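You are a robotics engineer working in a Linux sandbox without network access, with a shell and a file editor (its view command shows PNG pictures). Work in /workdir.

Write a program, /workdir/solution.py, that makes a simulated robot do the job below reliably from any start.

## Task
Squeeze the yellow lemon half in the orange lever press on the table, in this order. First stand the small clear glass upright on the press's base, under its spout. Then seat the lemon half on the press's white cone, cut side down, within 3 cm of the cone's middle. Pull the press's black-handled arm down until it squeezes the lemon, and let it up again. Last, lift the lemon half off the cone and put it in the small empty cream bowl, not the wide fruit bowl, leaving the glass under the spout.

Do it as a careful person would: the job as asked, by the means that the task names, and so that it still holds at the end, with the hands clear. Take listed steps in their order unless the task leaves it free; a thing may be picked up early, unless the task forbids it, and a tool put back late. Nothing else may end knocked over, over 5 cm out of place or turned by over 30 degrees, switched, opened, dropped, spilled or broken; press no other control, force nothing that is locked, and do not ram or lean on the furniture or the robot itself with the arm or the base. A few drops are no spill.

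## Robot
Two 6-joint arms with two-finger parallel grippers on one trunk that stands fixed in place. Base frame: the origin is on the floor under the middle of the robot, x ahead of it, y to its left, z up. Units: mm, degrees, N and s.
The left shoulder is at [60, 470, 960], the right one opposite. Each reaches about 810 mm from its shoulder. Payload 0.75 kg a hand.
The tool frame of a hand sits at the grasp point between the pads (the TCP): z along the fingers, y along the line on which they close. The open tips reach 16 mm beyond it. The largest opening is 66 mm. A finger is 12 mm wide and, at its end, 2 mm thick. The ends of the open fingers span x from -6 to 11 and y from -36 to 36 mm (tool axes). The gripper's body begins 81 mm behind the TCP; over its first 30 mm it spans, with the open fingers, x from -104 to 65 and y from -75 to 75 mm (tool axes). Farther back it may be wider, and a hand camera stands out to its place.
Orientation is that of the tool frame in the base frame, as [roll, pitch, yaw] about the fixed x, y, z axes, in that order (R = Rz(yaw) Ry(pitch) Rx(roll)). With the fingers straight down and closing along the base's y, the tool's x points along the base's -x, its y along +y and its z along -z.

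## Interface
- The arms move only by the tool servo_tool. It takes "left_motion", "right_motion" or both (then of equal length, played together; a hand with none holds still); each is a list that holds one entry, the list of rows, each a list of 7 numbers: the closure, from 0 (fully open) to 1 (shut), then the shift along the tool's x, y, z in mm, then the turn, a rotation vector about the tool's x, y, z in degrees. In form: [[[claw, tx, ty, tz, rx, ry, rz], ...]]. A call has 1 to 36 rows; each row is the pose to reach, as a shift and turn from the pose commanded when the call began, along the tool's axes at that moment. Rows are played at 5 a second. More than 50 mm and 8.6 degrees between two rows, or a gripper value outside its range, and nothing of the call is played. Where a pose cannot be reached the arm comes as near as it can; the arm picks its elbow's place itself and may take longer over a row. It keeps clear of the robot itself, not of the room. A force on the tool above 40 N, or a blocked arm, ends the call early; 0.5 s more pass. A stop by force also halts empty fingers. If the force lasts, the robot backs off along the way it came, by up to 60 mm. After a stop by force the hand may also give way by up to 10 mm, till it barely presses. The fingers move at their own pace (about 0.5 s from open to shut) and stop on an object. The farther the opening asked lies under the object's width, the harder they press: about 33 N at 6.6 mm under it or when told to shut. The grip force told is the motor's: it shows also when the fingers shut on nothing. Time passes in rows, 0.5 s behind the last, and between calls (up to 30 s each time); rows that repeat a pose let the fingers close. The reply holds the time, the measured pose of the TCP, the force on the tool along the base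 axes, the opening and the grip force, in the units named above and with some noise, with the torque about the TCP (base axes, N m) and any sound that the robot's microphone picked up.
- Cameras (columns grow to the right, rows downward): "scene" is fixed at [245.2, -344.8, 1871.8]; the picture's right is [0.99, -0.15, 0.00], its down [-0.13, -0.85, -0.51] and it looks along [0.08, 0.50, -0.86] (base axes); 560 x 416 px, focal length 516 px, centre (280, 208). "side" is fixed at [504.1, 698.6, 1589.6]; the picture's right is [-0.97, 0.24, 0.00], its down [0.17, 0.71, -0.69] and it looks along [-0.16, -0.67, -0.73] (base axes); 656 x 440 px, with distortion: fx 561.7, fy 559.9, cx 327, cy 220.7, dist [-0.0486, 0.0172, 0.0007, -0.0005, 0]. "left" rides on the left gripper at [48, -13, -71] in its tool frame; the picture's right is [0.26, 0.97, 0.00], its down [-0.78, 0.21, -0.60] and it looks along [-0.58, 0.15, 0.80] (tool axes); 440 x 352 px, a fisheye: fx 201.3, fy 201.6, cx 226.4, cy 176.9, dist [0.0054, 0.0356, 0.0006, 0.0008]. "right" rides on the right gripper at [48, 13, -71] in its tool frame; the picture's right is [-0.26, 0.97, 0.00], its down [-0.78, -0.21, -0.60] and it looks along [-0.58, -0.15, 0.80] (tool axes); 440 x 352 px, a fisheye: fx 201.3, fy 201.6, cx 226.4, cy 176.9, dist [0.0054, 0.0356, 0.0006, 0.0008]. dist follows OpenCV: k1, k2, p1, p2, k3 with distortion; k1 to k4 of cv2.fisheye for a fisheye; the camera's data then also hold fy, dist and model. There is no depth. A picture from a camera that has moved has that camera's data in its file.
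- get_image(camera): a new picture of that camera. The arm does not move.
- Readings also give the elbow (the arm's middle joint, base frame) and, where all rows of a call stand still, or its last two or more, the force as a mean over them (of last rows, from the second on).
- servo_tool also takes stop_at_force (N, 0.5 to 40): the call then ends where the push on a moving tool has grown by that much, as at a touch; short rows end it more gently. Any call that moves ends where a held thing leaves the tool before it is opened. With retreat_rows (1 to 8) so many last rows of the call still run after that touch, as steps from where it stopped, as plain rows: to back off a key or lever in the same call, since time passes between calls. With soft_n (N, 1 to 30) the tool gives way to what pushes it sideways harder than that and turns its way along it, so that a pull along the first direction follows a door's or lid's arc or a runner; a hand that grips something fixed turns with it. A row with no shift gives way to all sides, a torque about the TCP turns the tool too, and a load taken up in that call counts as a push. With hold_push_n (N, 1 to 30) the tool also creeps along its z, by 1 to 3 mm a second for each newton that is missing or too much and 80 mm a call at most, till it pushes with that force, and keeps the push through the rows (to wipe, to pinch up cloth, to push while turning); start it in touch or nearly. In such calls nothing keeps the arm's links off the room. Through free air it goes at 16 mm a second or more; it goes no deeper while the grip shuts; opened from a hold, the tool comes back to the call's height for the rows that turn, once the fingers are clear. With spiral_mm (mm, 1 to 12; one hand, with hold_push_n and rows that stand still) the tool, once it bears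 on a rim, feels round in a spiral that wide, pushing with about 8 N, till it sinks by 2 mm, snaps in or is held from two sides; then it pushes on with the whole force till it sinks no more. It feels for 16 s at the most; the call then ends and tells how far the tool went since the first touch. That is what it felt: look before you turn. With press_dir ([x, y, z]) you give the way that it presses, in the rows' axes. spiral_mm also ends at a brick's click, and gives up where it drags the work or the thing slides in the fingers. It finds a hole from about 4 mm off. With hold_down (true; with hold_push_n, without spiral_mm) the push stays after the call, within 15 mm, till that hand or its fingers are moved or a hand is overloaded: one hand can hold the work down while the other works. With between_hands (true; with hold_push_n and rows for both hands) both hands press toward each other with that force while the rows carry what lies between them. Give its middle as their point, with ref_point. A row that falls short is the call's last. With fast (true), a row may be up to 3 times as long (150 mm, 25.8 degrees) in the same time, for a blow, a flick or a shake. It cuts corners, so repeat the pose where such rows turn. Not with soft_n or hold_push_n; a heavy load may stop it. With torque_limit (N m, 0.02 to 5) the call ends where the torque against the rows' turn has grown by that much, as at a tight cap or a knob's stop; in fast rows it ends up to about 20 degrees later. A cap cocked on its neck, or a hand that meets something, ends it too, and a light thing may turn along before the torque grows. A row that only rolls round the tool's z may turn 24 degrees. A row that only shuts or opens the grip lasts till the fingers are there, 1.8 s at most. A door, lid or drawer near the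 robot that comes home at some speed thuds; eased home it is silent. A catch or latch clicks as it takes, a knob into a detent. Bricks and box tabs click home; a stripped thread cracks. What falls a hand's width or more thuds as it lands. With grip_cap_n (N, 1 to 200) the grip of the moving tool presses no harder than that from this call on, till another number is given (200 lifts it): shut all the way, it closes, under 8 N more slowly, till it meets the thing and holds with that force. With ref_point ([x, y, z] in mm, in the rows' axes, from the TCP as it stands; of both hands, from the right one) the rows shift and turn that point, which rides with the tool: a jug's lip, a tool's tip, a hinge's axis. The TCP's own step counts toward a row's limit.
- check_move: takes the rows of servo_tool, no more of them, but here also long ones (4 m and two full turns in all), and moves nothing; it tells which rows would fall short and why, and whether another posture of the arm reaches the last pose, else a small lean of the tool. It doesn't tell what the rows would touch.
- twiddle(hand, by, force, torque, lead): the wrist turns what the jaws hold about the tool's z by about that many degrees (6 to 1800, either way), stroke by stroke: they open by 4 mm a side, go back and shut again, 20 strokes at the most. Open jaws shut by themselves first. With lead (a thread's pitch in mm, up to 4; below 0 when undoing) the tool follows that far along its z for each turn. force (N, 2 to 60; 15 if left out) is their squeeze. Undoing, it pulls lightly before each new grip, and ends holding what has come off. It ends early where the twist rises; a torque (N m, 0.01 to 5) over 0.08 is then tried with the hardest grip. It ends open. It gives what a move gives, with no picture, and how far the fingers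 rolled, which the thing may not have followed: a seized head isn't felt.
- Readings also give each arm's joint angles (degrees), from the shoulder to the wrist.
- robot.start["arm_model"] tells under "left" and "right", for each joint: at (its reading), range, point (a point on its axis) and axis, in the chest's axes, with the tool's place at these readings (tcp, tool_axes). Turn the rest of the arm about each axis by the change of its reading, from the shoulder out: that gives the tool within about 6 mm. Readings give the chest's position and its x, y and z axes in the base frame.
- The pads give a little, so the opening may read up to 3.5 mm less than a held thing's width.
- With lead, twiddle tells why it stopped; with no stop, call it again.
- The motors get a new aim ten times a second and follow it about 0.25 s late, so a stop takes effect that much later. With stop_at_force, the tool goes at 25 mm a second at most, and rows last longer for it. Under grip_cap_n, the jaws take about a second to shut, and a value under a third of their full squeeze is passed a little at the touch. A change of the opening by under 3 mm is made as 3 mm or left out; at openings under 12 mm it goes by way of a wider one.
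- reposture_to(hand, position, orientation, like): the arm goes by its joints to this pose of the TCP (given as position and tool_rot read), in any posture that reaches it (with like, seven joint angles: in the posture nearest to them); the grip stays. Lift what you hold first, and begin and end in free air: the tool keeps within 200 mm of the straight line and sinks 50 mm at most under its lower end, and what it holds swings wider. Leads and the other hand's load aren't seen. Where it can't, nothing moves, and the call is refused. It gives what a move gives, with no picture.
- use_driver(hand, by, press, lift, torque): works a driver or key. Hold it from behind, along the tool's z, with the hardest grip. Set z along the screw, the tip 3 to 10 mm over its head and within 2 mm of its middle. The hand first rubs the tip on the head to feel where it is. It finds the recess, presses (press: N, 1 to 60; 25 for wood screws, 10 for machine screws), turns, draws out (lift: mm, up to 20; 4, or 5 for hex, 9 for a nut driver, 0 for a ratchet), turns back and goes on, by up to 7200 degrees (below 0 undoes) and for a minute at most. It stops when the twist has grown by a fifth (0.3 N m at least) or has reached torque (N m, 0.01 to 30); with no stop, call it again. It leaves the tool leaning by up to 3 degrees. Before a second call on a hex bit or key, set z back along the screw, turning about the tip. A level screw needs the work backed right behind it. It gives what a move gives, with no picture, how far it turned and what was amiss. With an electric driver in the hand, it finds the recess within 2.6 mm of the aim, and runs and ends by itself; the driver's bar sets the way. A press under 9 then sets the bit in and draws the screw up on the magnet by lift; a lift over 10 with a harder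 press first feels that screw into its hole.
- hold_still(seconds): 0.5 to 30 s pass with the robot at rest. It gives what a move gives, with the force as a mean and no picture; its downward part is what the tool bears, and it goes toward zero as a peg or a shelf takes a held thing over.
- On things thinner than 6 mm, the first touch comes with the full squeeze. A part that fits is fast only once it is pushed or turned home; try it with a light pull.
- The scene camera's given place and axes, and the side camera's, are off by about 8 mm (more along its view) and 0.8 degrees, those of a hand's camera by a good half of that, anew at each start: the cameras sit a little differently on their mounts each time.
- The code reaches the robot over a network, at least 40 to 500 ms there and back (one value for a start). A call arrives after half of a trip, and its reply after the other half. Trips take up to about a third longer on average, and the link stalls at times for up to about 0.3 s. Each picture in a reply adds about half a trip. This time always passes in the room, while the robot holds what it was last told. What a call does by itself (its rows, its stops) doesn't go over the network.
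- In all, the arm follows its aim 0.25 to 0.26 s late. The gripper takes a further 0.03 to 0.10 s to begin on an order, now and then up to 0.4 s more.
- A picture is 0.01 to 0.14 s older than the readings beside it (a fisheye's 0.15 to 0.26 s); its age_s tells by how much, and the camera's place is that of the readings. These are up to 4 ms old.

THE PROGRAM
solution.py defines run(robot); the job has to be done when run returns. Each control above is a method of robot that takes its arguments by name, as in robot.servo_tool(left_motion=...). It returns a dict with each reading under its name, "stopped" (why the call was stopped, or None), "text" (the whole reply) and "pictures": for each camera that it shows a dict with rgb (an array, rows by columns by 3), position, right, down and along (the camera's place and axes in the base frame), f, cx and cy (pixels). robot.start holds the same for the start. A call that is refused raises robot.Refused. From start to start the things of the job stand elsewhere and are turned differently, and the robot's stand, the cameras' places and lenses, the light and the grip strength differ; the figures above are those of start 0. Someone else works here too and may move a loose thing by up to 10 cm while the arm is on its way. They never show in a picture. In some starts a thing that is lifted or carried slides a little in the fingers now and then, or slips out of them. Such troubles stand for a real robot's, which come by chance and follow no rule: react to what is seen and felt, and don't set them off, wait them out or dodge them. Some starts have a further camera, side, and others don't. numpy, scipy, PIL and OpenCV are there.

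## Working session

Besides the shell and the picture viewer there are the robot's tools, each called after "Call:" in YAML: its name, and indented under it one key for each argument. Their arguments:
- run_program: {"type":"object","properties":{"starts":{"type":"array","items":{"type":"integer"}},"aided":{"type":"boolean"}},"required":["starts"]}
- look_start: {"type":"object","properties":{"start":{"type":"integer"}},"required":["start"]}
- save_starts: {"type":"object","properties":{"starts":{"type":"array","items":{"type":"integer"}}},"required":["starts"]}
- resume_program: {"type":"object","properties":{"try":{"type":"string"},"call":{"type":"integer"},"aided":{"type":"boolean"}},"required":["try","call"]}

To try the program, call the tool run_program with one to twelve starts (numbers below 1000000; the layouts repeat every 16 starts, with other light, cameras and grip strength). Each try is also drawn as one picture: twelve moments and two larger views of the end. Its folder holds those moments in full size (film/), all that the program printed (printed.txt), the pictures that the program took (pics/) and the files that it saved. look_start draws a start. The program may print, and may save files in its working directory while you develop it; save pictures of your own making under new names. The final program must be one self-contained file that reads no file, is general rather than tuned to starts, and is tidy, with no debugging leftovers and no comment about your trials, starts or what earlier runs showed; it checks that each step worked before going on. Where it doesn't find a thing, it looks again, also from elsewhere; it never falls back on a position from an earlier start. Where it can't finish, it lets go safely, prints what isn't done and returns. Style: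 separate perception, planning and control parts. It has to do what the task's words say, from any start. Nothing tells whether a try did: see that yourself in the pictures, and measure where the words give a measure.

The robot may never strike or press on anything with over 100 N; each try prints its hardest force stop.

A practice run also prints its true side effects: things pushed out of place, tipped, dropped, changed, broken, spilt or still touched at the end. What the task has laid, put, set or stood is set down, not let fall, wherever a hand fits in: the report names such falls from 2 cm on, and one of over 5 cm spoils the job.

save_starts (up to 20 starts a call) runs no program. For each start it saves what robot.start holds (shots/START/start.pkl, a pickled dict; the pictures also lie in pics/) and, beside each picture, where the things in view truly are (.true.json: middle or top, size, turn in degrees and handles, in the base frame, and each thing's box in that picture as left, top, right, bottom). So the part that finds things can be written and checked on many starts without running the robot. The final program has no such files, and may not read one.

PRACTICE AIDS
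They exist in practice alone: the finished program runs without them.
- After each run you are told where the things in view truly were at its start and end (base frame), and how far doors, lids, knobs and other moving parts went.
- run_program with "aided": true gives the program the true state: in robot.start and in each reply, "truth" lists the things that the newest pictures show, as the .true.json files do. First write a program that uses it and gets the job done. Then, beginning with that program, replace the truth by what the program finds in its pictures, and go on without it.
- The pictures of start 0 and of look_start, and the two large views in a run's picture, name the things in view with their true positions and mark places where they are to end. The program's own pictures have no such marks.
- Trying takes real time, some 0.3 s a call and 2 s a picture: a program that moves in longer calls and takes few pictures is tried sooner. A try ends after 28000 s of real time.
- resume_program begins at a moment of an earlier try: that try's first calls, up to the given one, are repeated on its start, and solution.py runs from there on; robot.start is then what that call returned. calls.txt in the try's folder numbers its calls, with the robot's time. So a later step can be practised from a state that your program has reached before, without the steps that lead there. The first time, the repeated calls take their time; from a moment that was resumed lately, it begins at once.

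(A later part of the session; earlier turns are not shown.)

```bash
cd /workdir; md5sum solution.py; wc -l src/*.py; cat src/h_job.py
```

```text
82d58c648f050ec522cc25e42c866ad2  solution.py
   176 src/a_head.py
   345 src/b_perc.py
   153 src/c_survey.py
   187 src/d_track.py
   222 src/e_plan.py
   262 src/f_grasp.py
   161 src/g_arm.py
   591 src/h_job.py
  2097 total
# ======================================================================================
# Control: finding things and handling them
# ======================================================================================

class Lost(Trouble):
    """A thing is not where it was believed to be."""

    def __init__(self, name):
        super().__init__(f"the {name} is not where it was", name)


class Lookout:
    """Keeps the layout up to date, and looks again from elsewhere for what is missing."""

    def __init__(self, robot, arms):
        self.robot, self.arms = robot, arms
        self.layout = None
        self.misses = []        # (name, place) where a hand looked in vain
        self.confirmed = set()  # the things that a hand has seen from near by

    def _fixed_surveys(self):
        for name in ("scene", "side"):
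            if name in self.robot.start["pictures"]:
                yield Survey(Camera(self.robot.get_image(camera=name)["pictures"][name]))

    def _surveys_from_home(self):
        for arm, azimuth in zip(self.arms, (-45, 45)):
            arm.move(Pose(arm.home.position, tool_axes(azimuth, 10)))
            yield Survey(Camera(self.robot.get_image(camera=arm.side)["pictures"][arm.side]))

    def find_press(self):
        for survey in itertools.chain(self._fixed_surveys(), self._surveys_from_home()):
            press = survey.press()
            if press is not None:
                places = {name: next(iter(survey.candidates(name)), None) for name in HandView.SHAPES}
                self.layout = Layout(press, **places)
                self._note_table(survey, np.zeros(3))
                return
        raise Trouble("the press was not found")

    def _note_table(self, survey, shift):
        clutter = survey.clutter() + shift
        to_camera = unit(survey.camera.pose.position - clutter)
        sight = clutter[:, None] + np.arange(0, 560, 14.0)[:, None] * to_camera[:, None]
        unknown = Room(self.layout, ("table", "platform")).distances(sight).min(1) > 14
        self.layout.clutter = clutter[unknown, :2]
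        self.layout.free_spots = [spot.shifted(shift) for spot in survey.free_spots()]

    def park(self, arm):
        if arm.read.distance(arm.home) > 30:
            arm.travel(arm.eye.pose(arm.kinematics.joints(arm.home)), self.layout)

    def make_room(self, arm):
        for other in self.arms:
            if other is not arm:
                self.park(other)

    def _views(self, arm, place):
        """Wide views around a place by one hand's camera, each from somewhere else."""
        self.make_room(arm)
        for swing in (0, -25, 25):
            pose = overlook_pose(arm.reach, place.position, swing)
            if arm.kinematics.margin(arm.reach.joints(pose)) > 0:
                arm.travel(pose, self.layout)
                yield arm.look(self.layout)

    def overlook(self, arm):
        """Shows the press to a hand, which ties its readings to the world."""
        for view in self._views(arm, self.layout.press):
            if view.sees_press:
                return view
        raise Lost("press")

    def _surveys(self, around):
        """Ever new views of the table, each with the shift from its own frame to the world."""
        layout, holders = self.layout, [arm for arm in self.arms if arm.lemon is not None]
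        for arm in self.arms:
            if arm not in holders:
                self.park(arm)
        for survey in self._fixed_surveys():
            press = survey.press()
            agrees = press is not None and press.distance(layout.press) < 55
            yield survey, layout.press.position - press.position if agrees else np.zeros(3)
        for arm in holders or sorted(self.arms, key=lambda arm: abs(arm.home.position[1] - around.position[1])):
            if arm.eye.fixed_at is None:
                self.overlook(arm)
            for view in self._views(arm, around):
                yield Survey(view.camera), np.zeros(3)

    def _find_press_again(self):
        for arm in self.arms:
            self.park(arm)
        for survey in self._fixed_surveys():
            press = survey.press()
            if press is not None:
                self.layout.press = press
                for arm in self.arms:
                    arm.eye.forget()
                return
        raise Trouble("the press was not found")

    def _find_on_press(self, name):
        """The glass on the plate, or the lemon on the cone or in the funnel; None if it is not there."""
        layout = self.layout
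        for view in self._views(self.arms[0], layout.press if name == "lemon" else layout.stand):
            found = view.lemon_on_press() if name == "lemon" else view.locate(name, layout.stand, 18.0, strict=True)
            if view.sees_press and (found is not None or name == "lemon"):
                return found
        return None

    def find_again(self, name):
        """Searches for a thing anew; places where a hand has already looked for it in vain come last."""
        layout, doubtful, widest = self.layout, [], None
        last = getattr(layout, name)
        if name == "press":
            self._find_press_again()
            return
        if name == "lemon":
            layout.lemon = None
        if name == "lemon" or name == "glass" and last is not None and last.distance(layout.stand) < 120:
            found = self._find_on_press(name)
            if found is not None:
                setattr(layout, name, found)
                return
        for survey, shift in self._surveys(last or layout.stand):
            widest = widest or (survey, shift)
            for place in (candidate.shifted(shift) for candidate in survey.candidates(name)):
                if name == "lemon" or name not in self.confirmed or place.distance(last) < 160:
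                    misses = sum(missed == name and place.distance(spot) < 25 for missed, spot in self.misses)
                    doubtful.append((misses, len(doubtful), place))
                    if not misses:
                        setattr(layout, name, layout.supported(place))
                        self._note_table(*widest)
                        return
        if not doubtful:
            raise Trouble(f"the {name} was not found")
        setattr(layout, name, layout.supported(min(doubtful)[2]))

    def see(self, arm, name):
        """Finds a thing with a hand's camera from near by, if need be with a second look from higher up."""
        layout, place, here = self.layout, getattr(self.layout, name), arm.pose

        def look():
            view = arm.look(layout)
            if name == "lemon" and layout.on_press(place):
                return view.lemon_on_press()
            return view.search(name, layout.supported(place))
        seen, higher = look(), backed(here, 25, 45)
        if seen is None and arm.can_move(higher, layout):
            arm.move(higher)
            seen = look()
            arm.move(here)
        if seen is None:
            self.misses.append((name, place))
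            raise Lost(name)
        setattr(layout, name, seen)
        self.confirmed.add(name)
        return seen

    def confirm(self, arm, name):
        """Looks once more from close up; tells whether the thing is still where it was seen."""
        layout, view = self.layout, arm.look(self.layout)
        place = getattr(layout, name)
        if name == "lemon" and (layout.on_press(place) or place.overturned):
            seen = view.lemon_pose([place], 2.5, 0.5 if place.overturned else 3.0)
        else:
            seen = view.locate(name, place, 4.0)
        if seen is None or seen.distance(place) > 10:
            return False
        setattr(layout, name, seen)
        return True


class Handling:
    """Takes hold of the glass, the lemon and the lever, and lets go of them."""

    def __init__(self, lookout):
        self.lookout, self.layout = lookout, lookout.layout

    def _come_near(self, arm, name, planner, way_of):
        """Goes to the last stop before a thing, unless it is moved meanwhile; gives the plan from there on."""
        self.lookout.make_room(arm)
        if arm.eye.fixed_at is None:
            self.lookout.overlook(arm)
        plan, planned_for = planner(), getattr(self.layout, name)
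        if plan.merit < 0:
            raise Trouble(f"the {arm.side} hand cannot get at the {name}", name)
        arm.travel(plan.way[0], self.layout)
        seen = self.lookout.see(arm, name)
        if seen.distance(planned_for) < 24 and abs(seen.lean - planned_for.lean) < 10:
            way = way_of(plan.grasp, seen, plan.azimuth)
            if name == "glass":
                arm.open_to(PINCH_OPENING)
            arm.move(way[1], step=14)
            if self._still_there(arm, name, way):
                return replace(plan, way=way_of(plan.grasp, getattr(self.layout, name), plan.azimuth))
        raise Trouble(f"the {name} lies otherwise than planned")

    def _still_there(self, arm, name, way):
        """At the second pose of a way, whether the thing has stayed; in doubt the hand steps back to look."""
        place = getattr(self.layout, name)
        if self.lookout.confirm(arm, name):
            return True
        arm.move(way[0], step=14)
        if self.lookout.see(arm, name).distance(place) > 5:
            return False
        arm.move(way[1], step=14)
        return True

    def carry_glass(self, arm, goal):
        layout = self.layout
        pick = self._come_near(arm, "glass", lambda: plan_glass_pick(arm.reach, layout, goal), glass_pick_way)
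        carry = plan_glass_carry(arm.reach, layout, goal, pick.grasp, pick.way[-1])
        if carry.merit < 0:
            raise Trouble("the glass cannot be carried from where it stands")
        try:
            arm.move(pick.way[-1], step=9, touching=True)
            arm.grip(25)
            self._feel_glass(arm)
            for pose, step in zip(carry.way, (8, 12, 8, 8)):
                if arm.pose.distance(pose) > 3:
                    arm.move(pose, step=step)
                    self._feel_glass(arm)
                    arm.look(layout)
        finally:
            self._stand_glass(arm, pick.grasp)
        arm.move(backed(arm.pose, 40, 25))
        self.lookout.see(arm, "glass")

    @staticmethod
    def _feel_glass(arm):
        if not 1.5 < arm.opening < 14:
            raise Lost("glass")

    def _stand_glass(self, arm, grasp):
        """Stands the glass on what is under it, and draws the hand out."""
        glass = arm.pose.then(grasp.tool.inverse())
        if arm.gripping:
            self.layout.glass = self.layout.supported(glass)
            if arm.opening > 1.5:
                arm.move(arm.pose.shifted((self.layout.glass.position[2] - glass.position[2] - 1) * UP),
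                         step=3, touching=True)
                arm.relax()
            arm.open_to(17)
        arm.move(arm.pose.drawn_back(60), step=10)
        arm.open_to(FULL_OPENING)

    def take_lemon(self, arm, planner):
        layout = self.layout
        plan = self._come_near(arm, "lemon", planner, lemon_pick_way)
        if layout.on_press(layout.lemon):
            self._straddle_lemon(arm, plan)
        else:
            arm.move(plan.way[-1], step=7, touching=True)
        arm.grip(20)
        if 40 < arm.opening < DEEP_GRIP and not (layout.on_press(layout.lemon) or layout.lemon.overturned):
            arm.open_to(FULL_OPENING)
            arm.nod(-5)
            arm.grip(20)
        if not 46 < arm.opening < 63:
            arm.open_to(FULL_OPENING)
            arm.move(*plan.way[-2::-1], step=12)
            raise Lost("lemon")
        arm.lemon = arm.pose.inverse().then(layout.lemon)
        arm.move(backed(arm.pose, 0, 14), backed(arm.pose, 10, 30), step=7)
        self.check_lemon(arm)

    def _straddle_lemon(self, arm, plan):
        """Brings the fingers down on both sides of the lemon on the press, where a brush would topple it."""
        for _ in range(5):
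            arm.ease_to(lemon_pick_way(plan.grasp, self.layout.lemon, plan.azimuth)[-2])
            if not self.lookout.confirm(arm, "lemon"):
                raise Lost("lemon")
            miss = plan.grasp.at(self.layout.lemon, plan.azimuth).position - arm.pose.position
            if abs(miss @ arm.pose.axes[:, 1]) < 0.9 and abs(miss @ forward_of(arm.pose)) < 2.5:
                break
        arm.nod(miss[2])

    def check_lemon(self, arm):
        """Makes sure that the hand still holds the lemon, and sees how it lies in the fingers."""
        if arm.opening < 40:
            raise Lost("lemon")
        view = arm.look(self.layout)
        held = [view.tool.then(arm.lemon)]
        seen = view.lemon_pose(held) or view.lemon_pose(held, 7.0, 15.0, agreement=(20, 0.5))
        if seen is not None:
            arm.lemon = view.tool.inverse().then(seen)
        return view, seen

    def seat_lemon(self, arm, plan):
        """Sets the held lemon on the cone and lets go."""
        arm.travel(plan.way[0], self.layout)
        if not self.check_lemon(arm)[0].sees_press:
            self.lookout.overlook(arm)
            arm.travel(plan.way[0], self.layout)
        arm.move(self._level_over(arm, plan, self.layout.cone.position + 14 * UP), step=12)
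        self._balance_lemon(arm, plan)
        arm.relax()
        arm.open_to(FULL_OPENING)
        self.layout.lemon = self.layout.cone
        arm.nod(16)
        arm.move(backed(arm.pose, 70, 30), step=12)

    @staticmethod
    def _level_over(arm, plan, place):
        """The tool's pose that holds the lemon level with its cut face at place.

        Only the grasp that was planned for is known to keep the gripper off the lever.
        """
        if Grasp.holding(arm.lemon).differs_from(plan.grasp):
            raise Trouble("the lemon has slid in the fingers")
        lemon = arm.pose.then(arm.lemon)
        return Pose(place, turn_onto(lemon.axes[:, 2]).T @ lemon.axes).then(arm.lemon.inverse())

    def _balance_lemon(self, arm, plan):
        """The cone's top is a few millimetres wide, so the lemon has to touch it level and right over its middle."""
        touching = False
        for attempt in range(22):
            view, lemon = self.check_lemon(arm)
            cone = view.cone_top()
            if lemon is None or cone is None:
                arm.ease_to(self._level_over(arm, plan, self.layout.cone.position + 8 * UP))
                touching = False
                continue
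            miss = np.linalg.norm((lemon.outward(LEMON_MIDDLE) - cone)[:2])
            gap = (lemon.position - cone) @ lemon.axes[:, 2]
            slack = 1 + attempt / 20 + 0.5 * touching
            if miss > 0.6 * slack or lemon.lean > 1.2 * slack or gap > 7:
                arm.ease_to(self._level_over(arm, plan, cone + 3 * UP))
                touching = False
            elif touching and gap < 1.2:
                return
            else:
                arm.nod(-max(gap, 0) - 0.8)
                touching = True
        raise Trouble("the lemon could not be centred on the cone")

    def lay_lemon(self, arm, spot=None):
        """Lays the held lemon on a spot of the table or, without one, in the bowl."""
        layout = self.layout
        for _ in range(4):
            goal, grasp = spot or layout.bowl, Grasp.holding(arm.lemon)
            plan = plan_lemon_lay(arm.reach, layout, goal, grasp)
            if plan.merit < 0:
                raise Trouble("the lemon cannot be laid down as it is held", None if spot else "bowl")
            arm.travel(plan.way[0], layout)
            self.check_lemon(arm)
            moved = spot is None and self.lookout.see(arm, "bowl").distance(goal) > 24
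            if moved or Grasp.holding(arm.lemon).differs_from(grasp):
                continue
            way = lemon_lay_way(plan.grasp, spot or layout.bowl, plan.azimuth)
            arm.move(way[1], step=14)
            if spot is not None or self._still_there(arm, "bowl", way):
                break
        else:
            raise Lost("bowl")
        way = lemon_lay_way(plan.grasp, spot or layout.bowl, plan.azimuth)
        arm.move(way[2], step=7, touching=True)
        if Grasp.holding(arm.lemon).from_below:
            arm.grip(4)         # loosely held and dragged on its edge, it tips onto its cut face
            arm.move(backed(way[2], 0, -5), backed(way[2], -32, -15), step=3, touching=True)
        arm.relax()
        layout.lemon = spot or layout.bowl.shifted(BOWL_FLOOR * UP)
        arm.open_to(FULL_OPENING)
        arm.move(way[1], way[0], step=12)

    def pull_lever(self, arm):
        """Squeezes the seated lemon, and tells whether the lever came to bear on it."""
        layout = self.layout
        self.lookout.make_room(arm)
        plan = plan_lever(arm.reach, layout)
        if plan.merit < 0:
            raise Trouble("the lever is out of reach")
        arm.travel(plan.way[0], layout)
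        if not layout.seated(self.lookout.see(arm, "lemon")):
            return False
        try:
            arm.move(plan.way[1], step=12)
            arm.look(layout)
            arm.grip(15)
            if not 10 < arm.opening < 30:
                raise Trouble("the hand missed the handle")
            return self._stroke(arm, layout.lever(LEVER_REST).inverse().then(arm.pose))
        finally:
            arm.open_to(FULL_OPENING)
            arm.move(arm.pose.drawn_back(65), step=14)

    def _stroke(self, arm, grip):
        """Pulls until the lever stays behind its aim, but briefly: under it the lemon creeps off the cone."""
        def lean():
            x, _, z = self.layout.lever(0).inward(arm.pose.then(grip.inverse()).outward(HANDLE_AT * UP))
            return np.degrees(np.arctan2(-x, z))

        def swing(start, end, step):
            leans = np.linspace(start, end, int(abs(end - start) / step) + 2)[1:]
            arm.follow([arm.reach.joints(self.layout.lever(value).then(grip)) for value in leans], touching=True)
        aim = LEVER_ON_LEMON - 7
        try:
            swing(LEVER_REST, aim, 4.0)
            free_lag = np.clip(aim - lean(), -1, 2)
            while aim - lean() < free_lag + 2.6 and aim < LEVER_ON_LEMON + 14:
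                swing(aim, aim + 2, 1.5)
                aim += 2
            return abs(lean() - LEVER_ON_LEMON) < 8
        finally:
            reached = max(lean(), LEVER_REST + 7)
            swing(reached, reached - 7, 1.2)
            swing(reached - 7, LEVER_REST - 0.5, 4.0)


# ======================================================================================
# Control: the job
# ======================================================================================

class Job:
    """Each step tries once and tells whether it is done; persist repeats it."""

    TRIES = 12
    GOOD_ENOUGH = 0.4
    UNDER_SPOUT = 22.0      # how far the glass's middle may lie from under the spout

    def __init__(self, robot):
        self.robot = robot
        self.left, self.right = self.arms = Arm(robot, "left"), Arm(robot, "right")
        self.lookout = Lookout(robot, self.arms)
        self.layout = self.handling = None
        self.lemon_spot = None      # where the lemon was last laid to be taken better
        self.lost = set()           # the things that have to be searched for

    def look_around(self):
        if self.layout is None:
            self.lookout.find_press()
            self.layout, self.handling = self.lookout.layout, Handling(self.lookout)
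        view = self.lookout.overlook(self.left)
        for name in HandView.SHAPES:
            place = getattr(self.layout, name)
            if place is None:
                raise Lost(name)
            setattr(self.layout, name, view.locate(name, place, 10.0) or place)
        return True

    def stand_glass(self):
        layout = self.layout
        self.handling.carry_glass(*self._route_for_glass())
        return layout.glass.distance(layout.stand) < self.UNDER_SPOUT - 4

    def _route_for_glass(self):
        """Which arm takes the glass, and whether straight to the spout or first to where the left one gets at it."""
        layout, routes = self.layout, []
        stopovers = (spot for spot in spots_by_liking(layout)[:12:2]
                     if plan_glass_pick(self.left.reach, replace(layout, glass=spot), layout.stand).merit > 0.5)
        for goal in itertools.chain([layout.stand], itertools.islice(stopovers, 2)):
            for arm in self.arms:
                routes.append((plan_glass_pick(arm.reach, layout, goal).merit, -len(routes), arm, goal))
                if routes[-1][0] > self.GOOD_ENOUGH:
                    return arm, goal
        return max(routes)[2:]

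    def keep_glass_under_spout(self):
        self.lookout.find_again("glass")
        if self.layout.glass.distance(self.layout.stand) > self.UNDER_SPOUT:
            self.persist(self.stand_glass)
        return True

    def seat_lemon(self):
        layout, arm = self.layout, self.left

        def planner():
            return plan_lemon_pick(arm.reach, layout, SEAT_TILTS,
                                   lambda grasp: plan_lemon_seat(arm.reach, layout, grasp).merit)
        shifted = self.lemon_spot is not None and layout.lemon.distance(self.lemon_spot) < 25
        choosy = not (shifted or layout.on_press(layout.lemon))
        if self._lemon_lies_upright() and planner().merit > (0.5 if choosy else 0.15):
            self.handling.take_lemon(arm, planner)
        well_held = arm.lemon is not None and arm.opening > DEEP_GRIP - 3 and Grasp.holding(arm.lemon).tilt < 68
        plan = plan_lemon_seat(arm.reach, layout, Grasp.holding(arm.lemon)) if well_held else Plan()
        if plan.merit < self.GOOD_ENOUGH:
            self._shift_lemon()
            return False
        self.handling.seat_lemon(arm, plan)
        return layout.seated(self.lookout.see(arm, "lemon"))

    def _lemon_lies_upright(self):
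        return not (any(arm.lemon for arm in self.arms) or self.layout.lemon.overturned)

    def _shift_lemon(self):
        """Lays the lemon, cut side down, on a free spot from where the left hand can take it well."""
        spot = self.lemon_spot = spot_for_lemon(self.left.reach, self.layout)
        if spot is None:
            raise Trouble("there is no free spot for the lemon", "lemon")
        arm = next((arm for arm in self.arms if arm.lemon is not None), None)
        if arm is None:
            arm = max(self.arms, key=lambda arm: min(self._planner_for_laying(arm, spot)().merit, 0.6))
            self.handling.take_lemon(arm, self._planner_for_laying(arm, spot))
        self.handling.lay_lemon(arm, spot)
        self.lookout.see(arm, "lemon")

    def _planner_for_laying(self, arm, spot=None):
        layout = self.layout
        tilts = FLIP_TILTS if layout.lemon.overturned else ANY_TILTS
        return lambda: plan_lemon_pick(arm.reach, layout, tilts, lambda grasp: plan_lemon_lay(
            arm.reach, layout, spot or layout.bowl, grasp).merit)

    def squeeze_lemon(self):
        if not self.layout.seated(self.layout.lemon):
            self.persist(self.seat_lemon)
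        self.keep_glass_under_spout()
        squeezed = self.handling.pull_lever(self.left)
        self.layout.lemon = self.left.look(self.layout).lemon_on_press() or self.layout.lemon
        return squeezed

    def bowl_lemon(self):
        layout, arm = self.layout, self.left
        if arm.lemon is None and layout.in_bowl(layout.lemon):
            return True
        if self._lemon_lies_upright() and self._planner_for_laying(arm)().merit > 0.15:
            self.handling.take_lemon(arm, self._planner_for_laying(arm))
        if arm.lemon is None or plan_lemon_lay(arm.reach, layout, layout.bowl, Grasp.holding(arm.lemon)).merit < 0:
            self._shift_lemon()
            return False
        self.handling.lay_lemon(arm)
        lemons = Survey(arm.look(layout).camera).lemons(BOWL_FLOOR)
        if not any(map(layout.in_bowl, lemons)):
            self.lookout.find_again("lemon")
        return layout.in_bowl(layout.lemon)

    def persist(self, step):
        """Repeats a step until it is done, and searches for whatever gets lost meanwhile."""
        reason = None
        for _ in range(self.TRIES):
            try:
                if reason is not None:
                    self._recover()
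                if step():
                    return
                reason = "it did not come off"
            except (Trouble, self.robot.Refused) as trouble:
                reason = str(trouble)
                print(f"{step.__name__}: {reason}")
                self.lost.add(getattr(trouble, "name", None))
        raise Trouble(reason)

    def _free_hands(self):
        """Opens each hand that holds nothing, and notes if the lemon has slipped out of one."""
        for arm in self.arms:
            if arm.lemon is not None:
                arm.grip(20)
                if arm.opening < 40:
                    arm.lemon = None
                    self.lost.add("lemon")
                else:
                    self.lost.discard("lemon")
            if arm.lemon is None and arm.closure > 0:
                arm.open_to(FULL_OPENING)

    def _recover(self):
        """Frees the hands after a try that failed, and searches for what has been lost."""
        self._free_hands()
        for name in ("press", *HandView.SHAPES):
            if self.layout is not None and (name in self.lost or getattr(self.layout, name) is None):
                self.lookout.find_again(name)
                self.lost.discard(name)

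    def finish(self):
        """Lays down whatever is still held, and takes both hands clear."""
        self._free_hands()
        for arm in self.arms:
            if arm.lemon is not None:
                self.handling.lay_lemon(arm, next(iter(spots_by_liking(self.layout)), None))
            self.lookout.park(arm)


def run(robot):
    job = Job(robot)
    steps = [("find the things", job.look_around),
             ("stand the glass under the spout", job.stand_glass),
             ("seat the lemon half on the cone", job.seat_lemon),
             ("squeeze the lemon half", job.squeeze_lemon),
             ("put the lemon half in the small bowl", job.bowl_lemon),
             ("leave the glass under the spout", job.keep_glass_under_spout)]
    try:
        while steps:
            job.persist(steps[0][1])
            steps.pop(0)
    except Exception as trouble:        # whatever went wrong, the hands still have to let go
        print(f"Not done: {'; '.join(name for name, _ in steps)} ({trouble}).")
    try:
        if job.layout is not None:
            job.finish()
    except (Trouble, robot.Refused) as trouble:
        print(f"Not done: taking the hands clear ({trouble}).")
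```

```bash
cd /workdir; cat runs/028_start4004/calls.txt | cut -c1-260 | head -40; cat runs/028_start4004/printed.txt; ls runs/028_start4004/pics | head -60
```

```text
1 0.2 s get_image
2 5.7 s servo_tool
3 5.9 s get_image
4 23.9 s servo_tool
5 24.1 s get_image
6 26.0 s servo_tool
7 27.8 s servo_tool
8 28.0 s get_image
9 30.4 s servo_tool
10 32.9 s servo_tool
11 34.5 s servo_tool
12 34.7 s get_image
13 38.8 s servo_tool
14 40.2 s servo_tool
15 42.5 s servo_tool
16 44.0 s servo_tool
17 59.4 s servo_tool
18 59.6 s get_image
19 61.9 s servo_tool
20 62.1 s get_image
21 64.5 s servo_tool
22 69.4 s servo_tool
23 69.6 s get_image
24 72.7 s servo_tool
25 72.9 s get_image
26 77.8 s servo_tool
27 78.0 s get_image
28 84.4 s servo_tool
29 84.6 s get_image
30 85.9 s get_image
31 91.6 s servo_tool
32 91.7 s get_image
33 95.4 s servo_tool
34 95.5 s get_image
35 101.0 s servo_tool
36 101.1 s get_image
37 108.1 s servo_tool
38 112.4 s servo_tool
39 112.5 s get_image
40 114.7 s servo_tool
stand_glass: the left arm was stopped: stopped in row 14 (left hand): the held thing left the tool; the commanded pose is now the measured one
stand_glass: the glass is not where it was
stand_glass: the glass was not found
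stand_glass: the glass was not found
stand_glass: the glass was not found
stand_glass: the glass was not found
stand_glass: the glass was not found
stand_glass: the glass was not found
stand_glass: the glass was not found
stand_glass: the glass was not found
stand_glass: the glass was not found
stand_glass: the glass was not found
Not done: stand the glass under the spout; seat the lemon half on the cone; squeeze the lemon half; put the lemon half in the small bowl; leave the glass under the spout (the glass was not found).
000_left.json
000_left.png
000_right.json
000_right.png
000_scene.json
000_scene.png
000_side.json
000_side.png
001_scene.json
001_scene.png
004_left.json
004_left.png
007_left.json
007_left.png
010_left.json
010_left.png
015_left.json
015_left.png
024_left.json
024_left.png
026_left.json
026_left.png
030_left.json
030_left.png
033_left.json
033_left.png
036_left.json
036_left.png
039_scene.json
039_scene.png
040_side.json
040_side.png
043_left.json
043_left.png
045_left.json
045_left.png
048_left.json
048_left.png
052_right.json
052_right.png
055_right.json
055_right.png
057_right.json
057_right.png
060_right.json
060_right.png
064_left.json
064_left.png
066_left.json
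066_left.png
069_left.json
069_left.png
071_scene.json
071_scene.png
072_side.json
072_side.png
074_left.json
074_left.png
077_left.json
077_left.png
```

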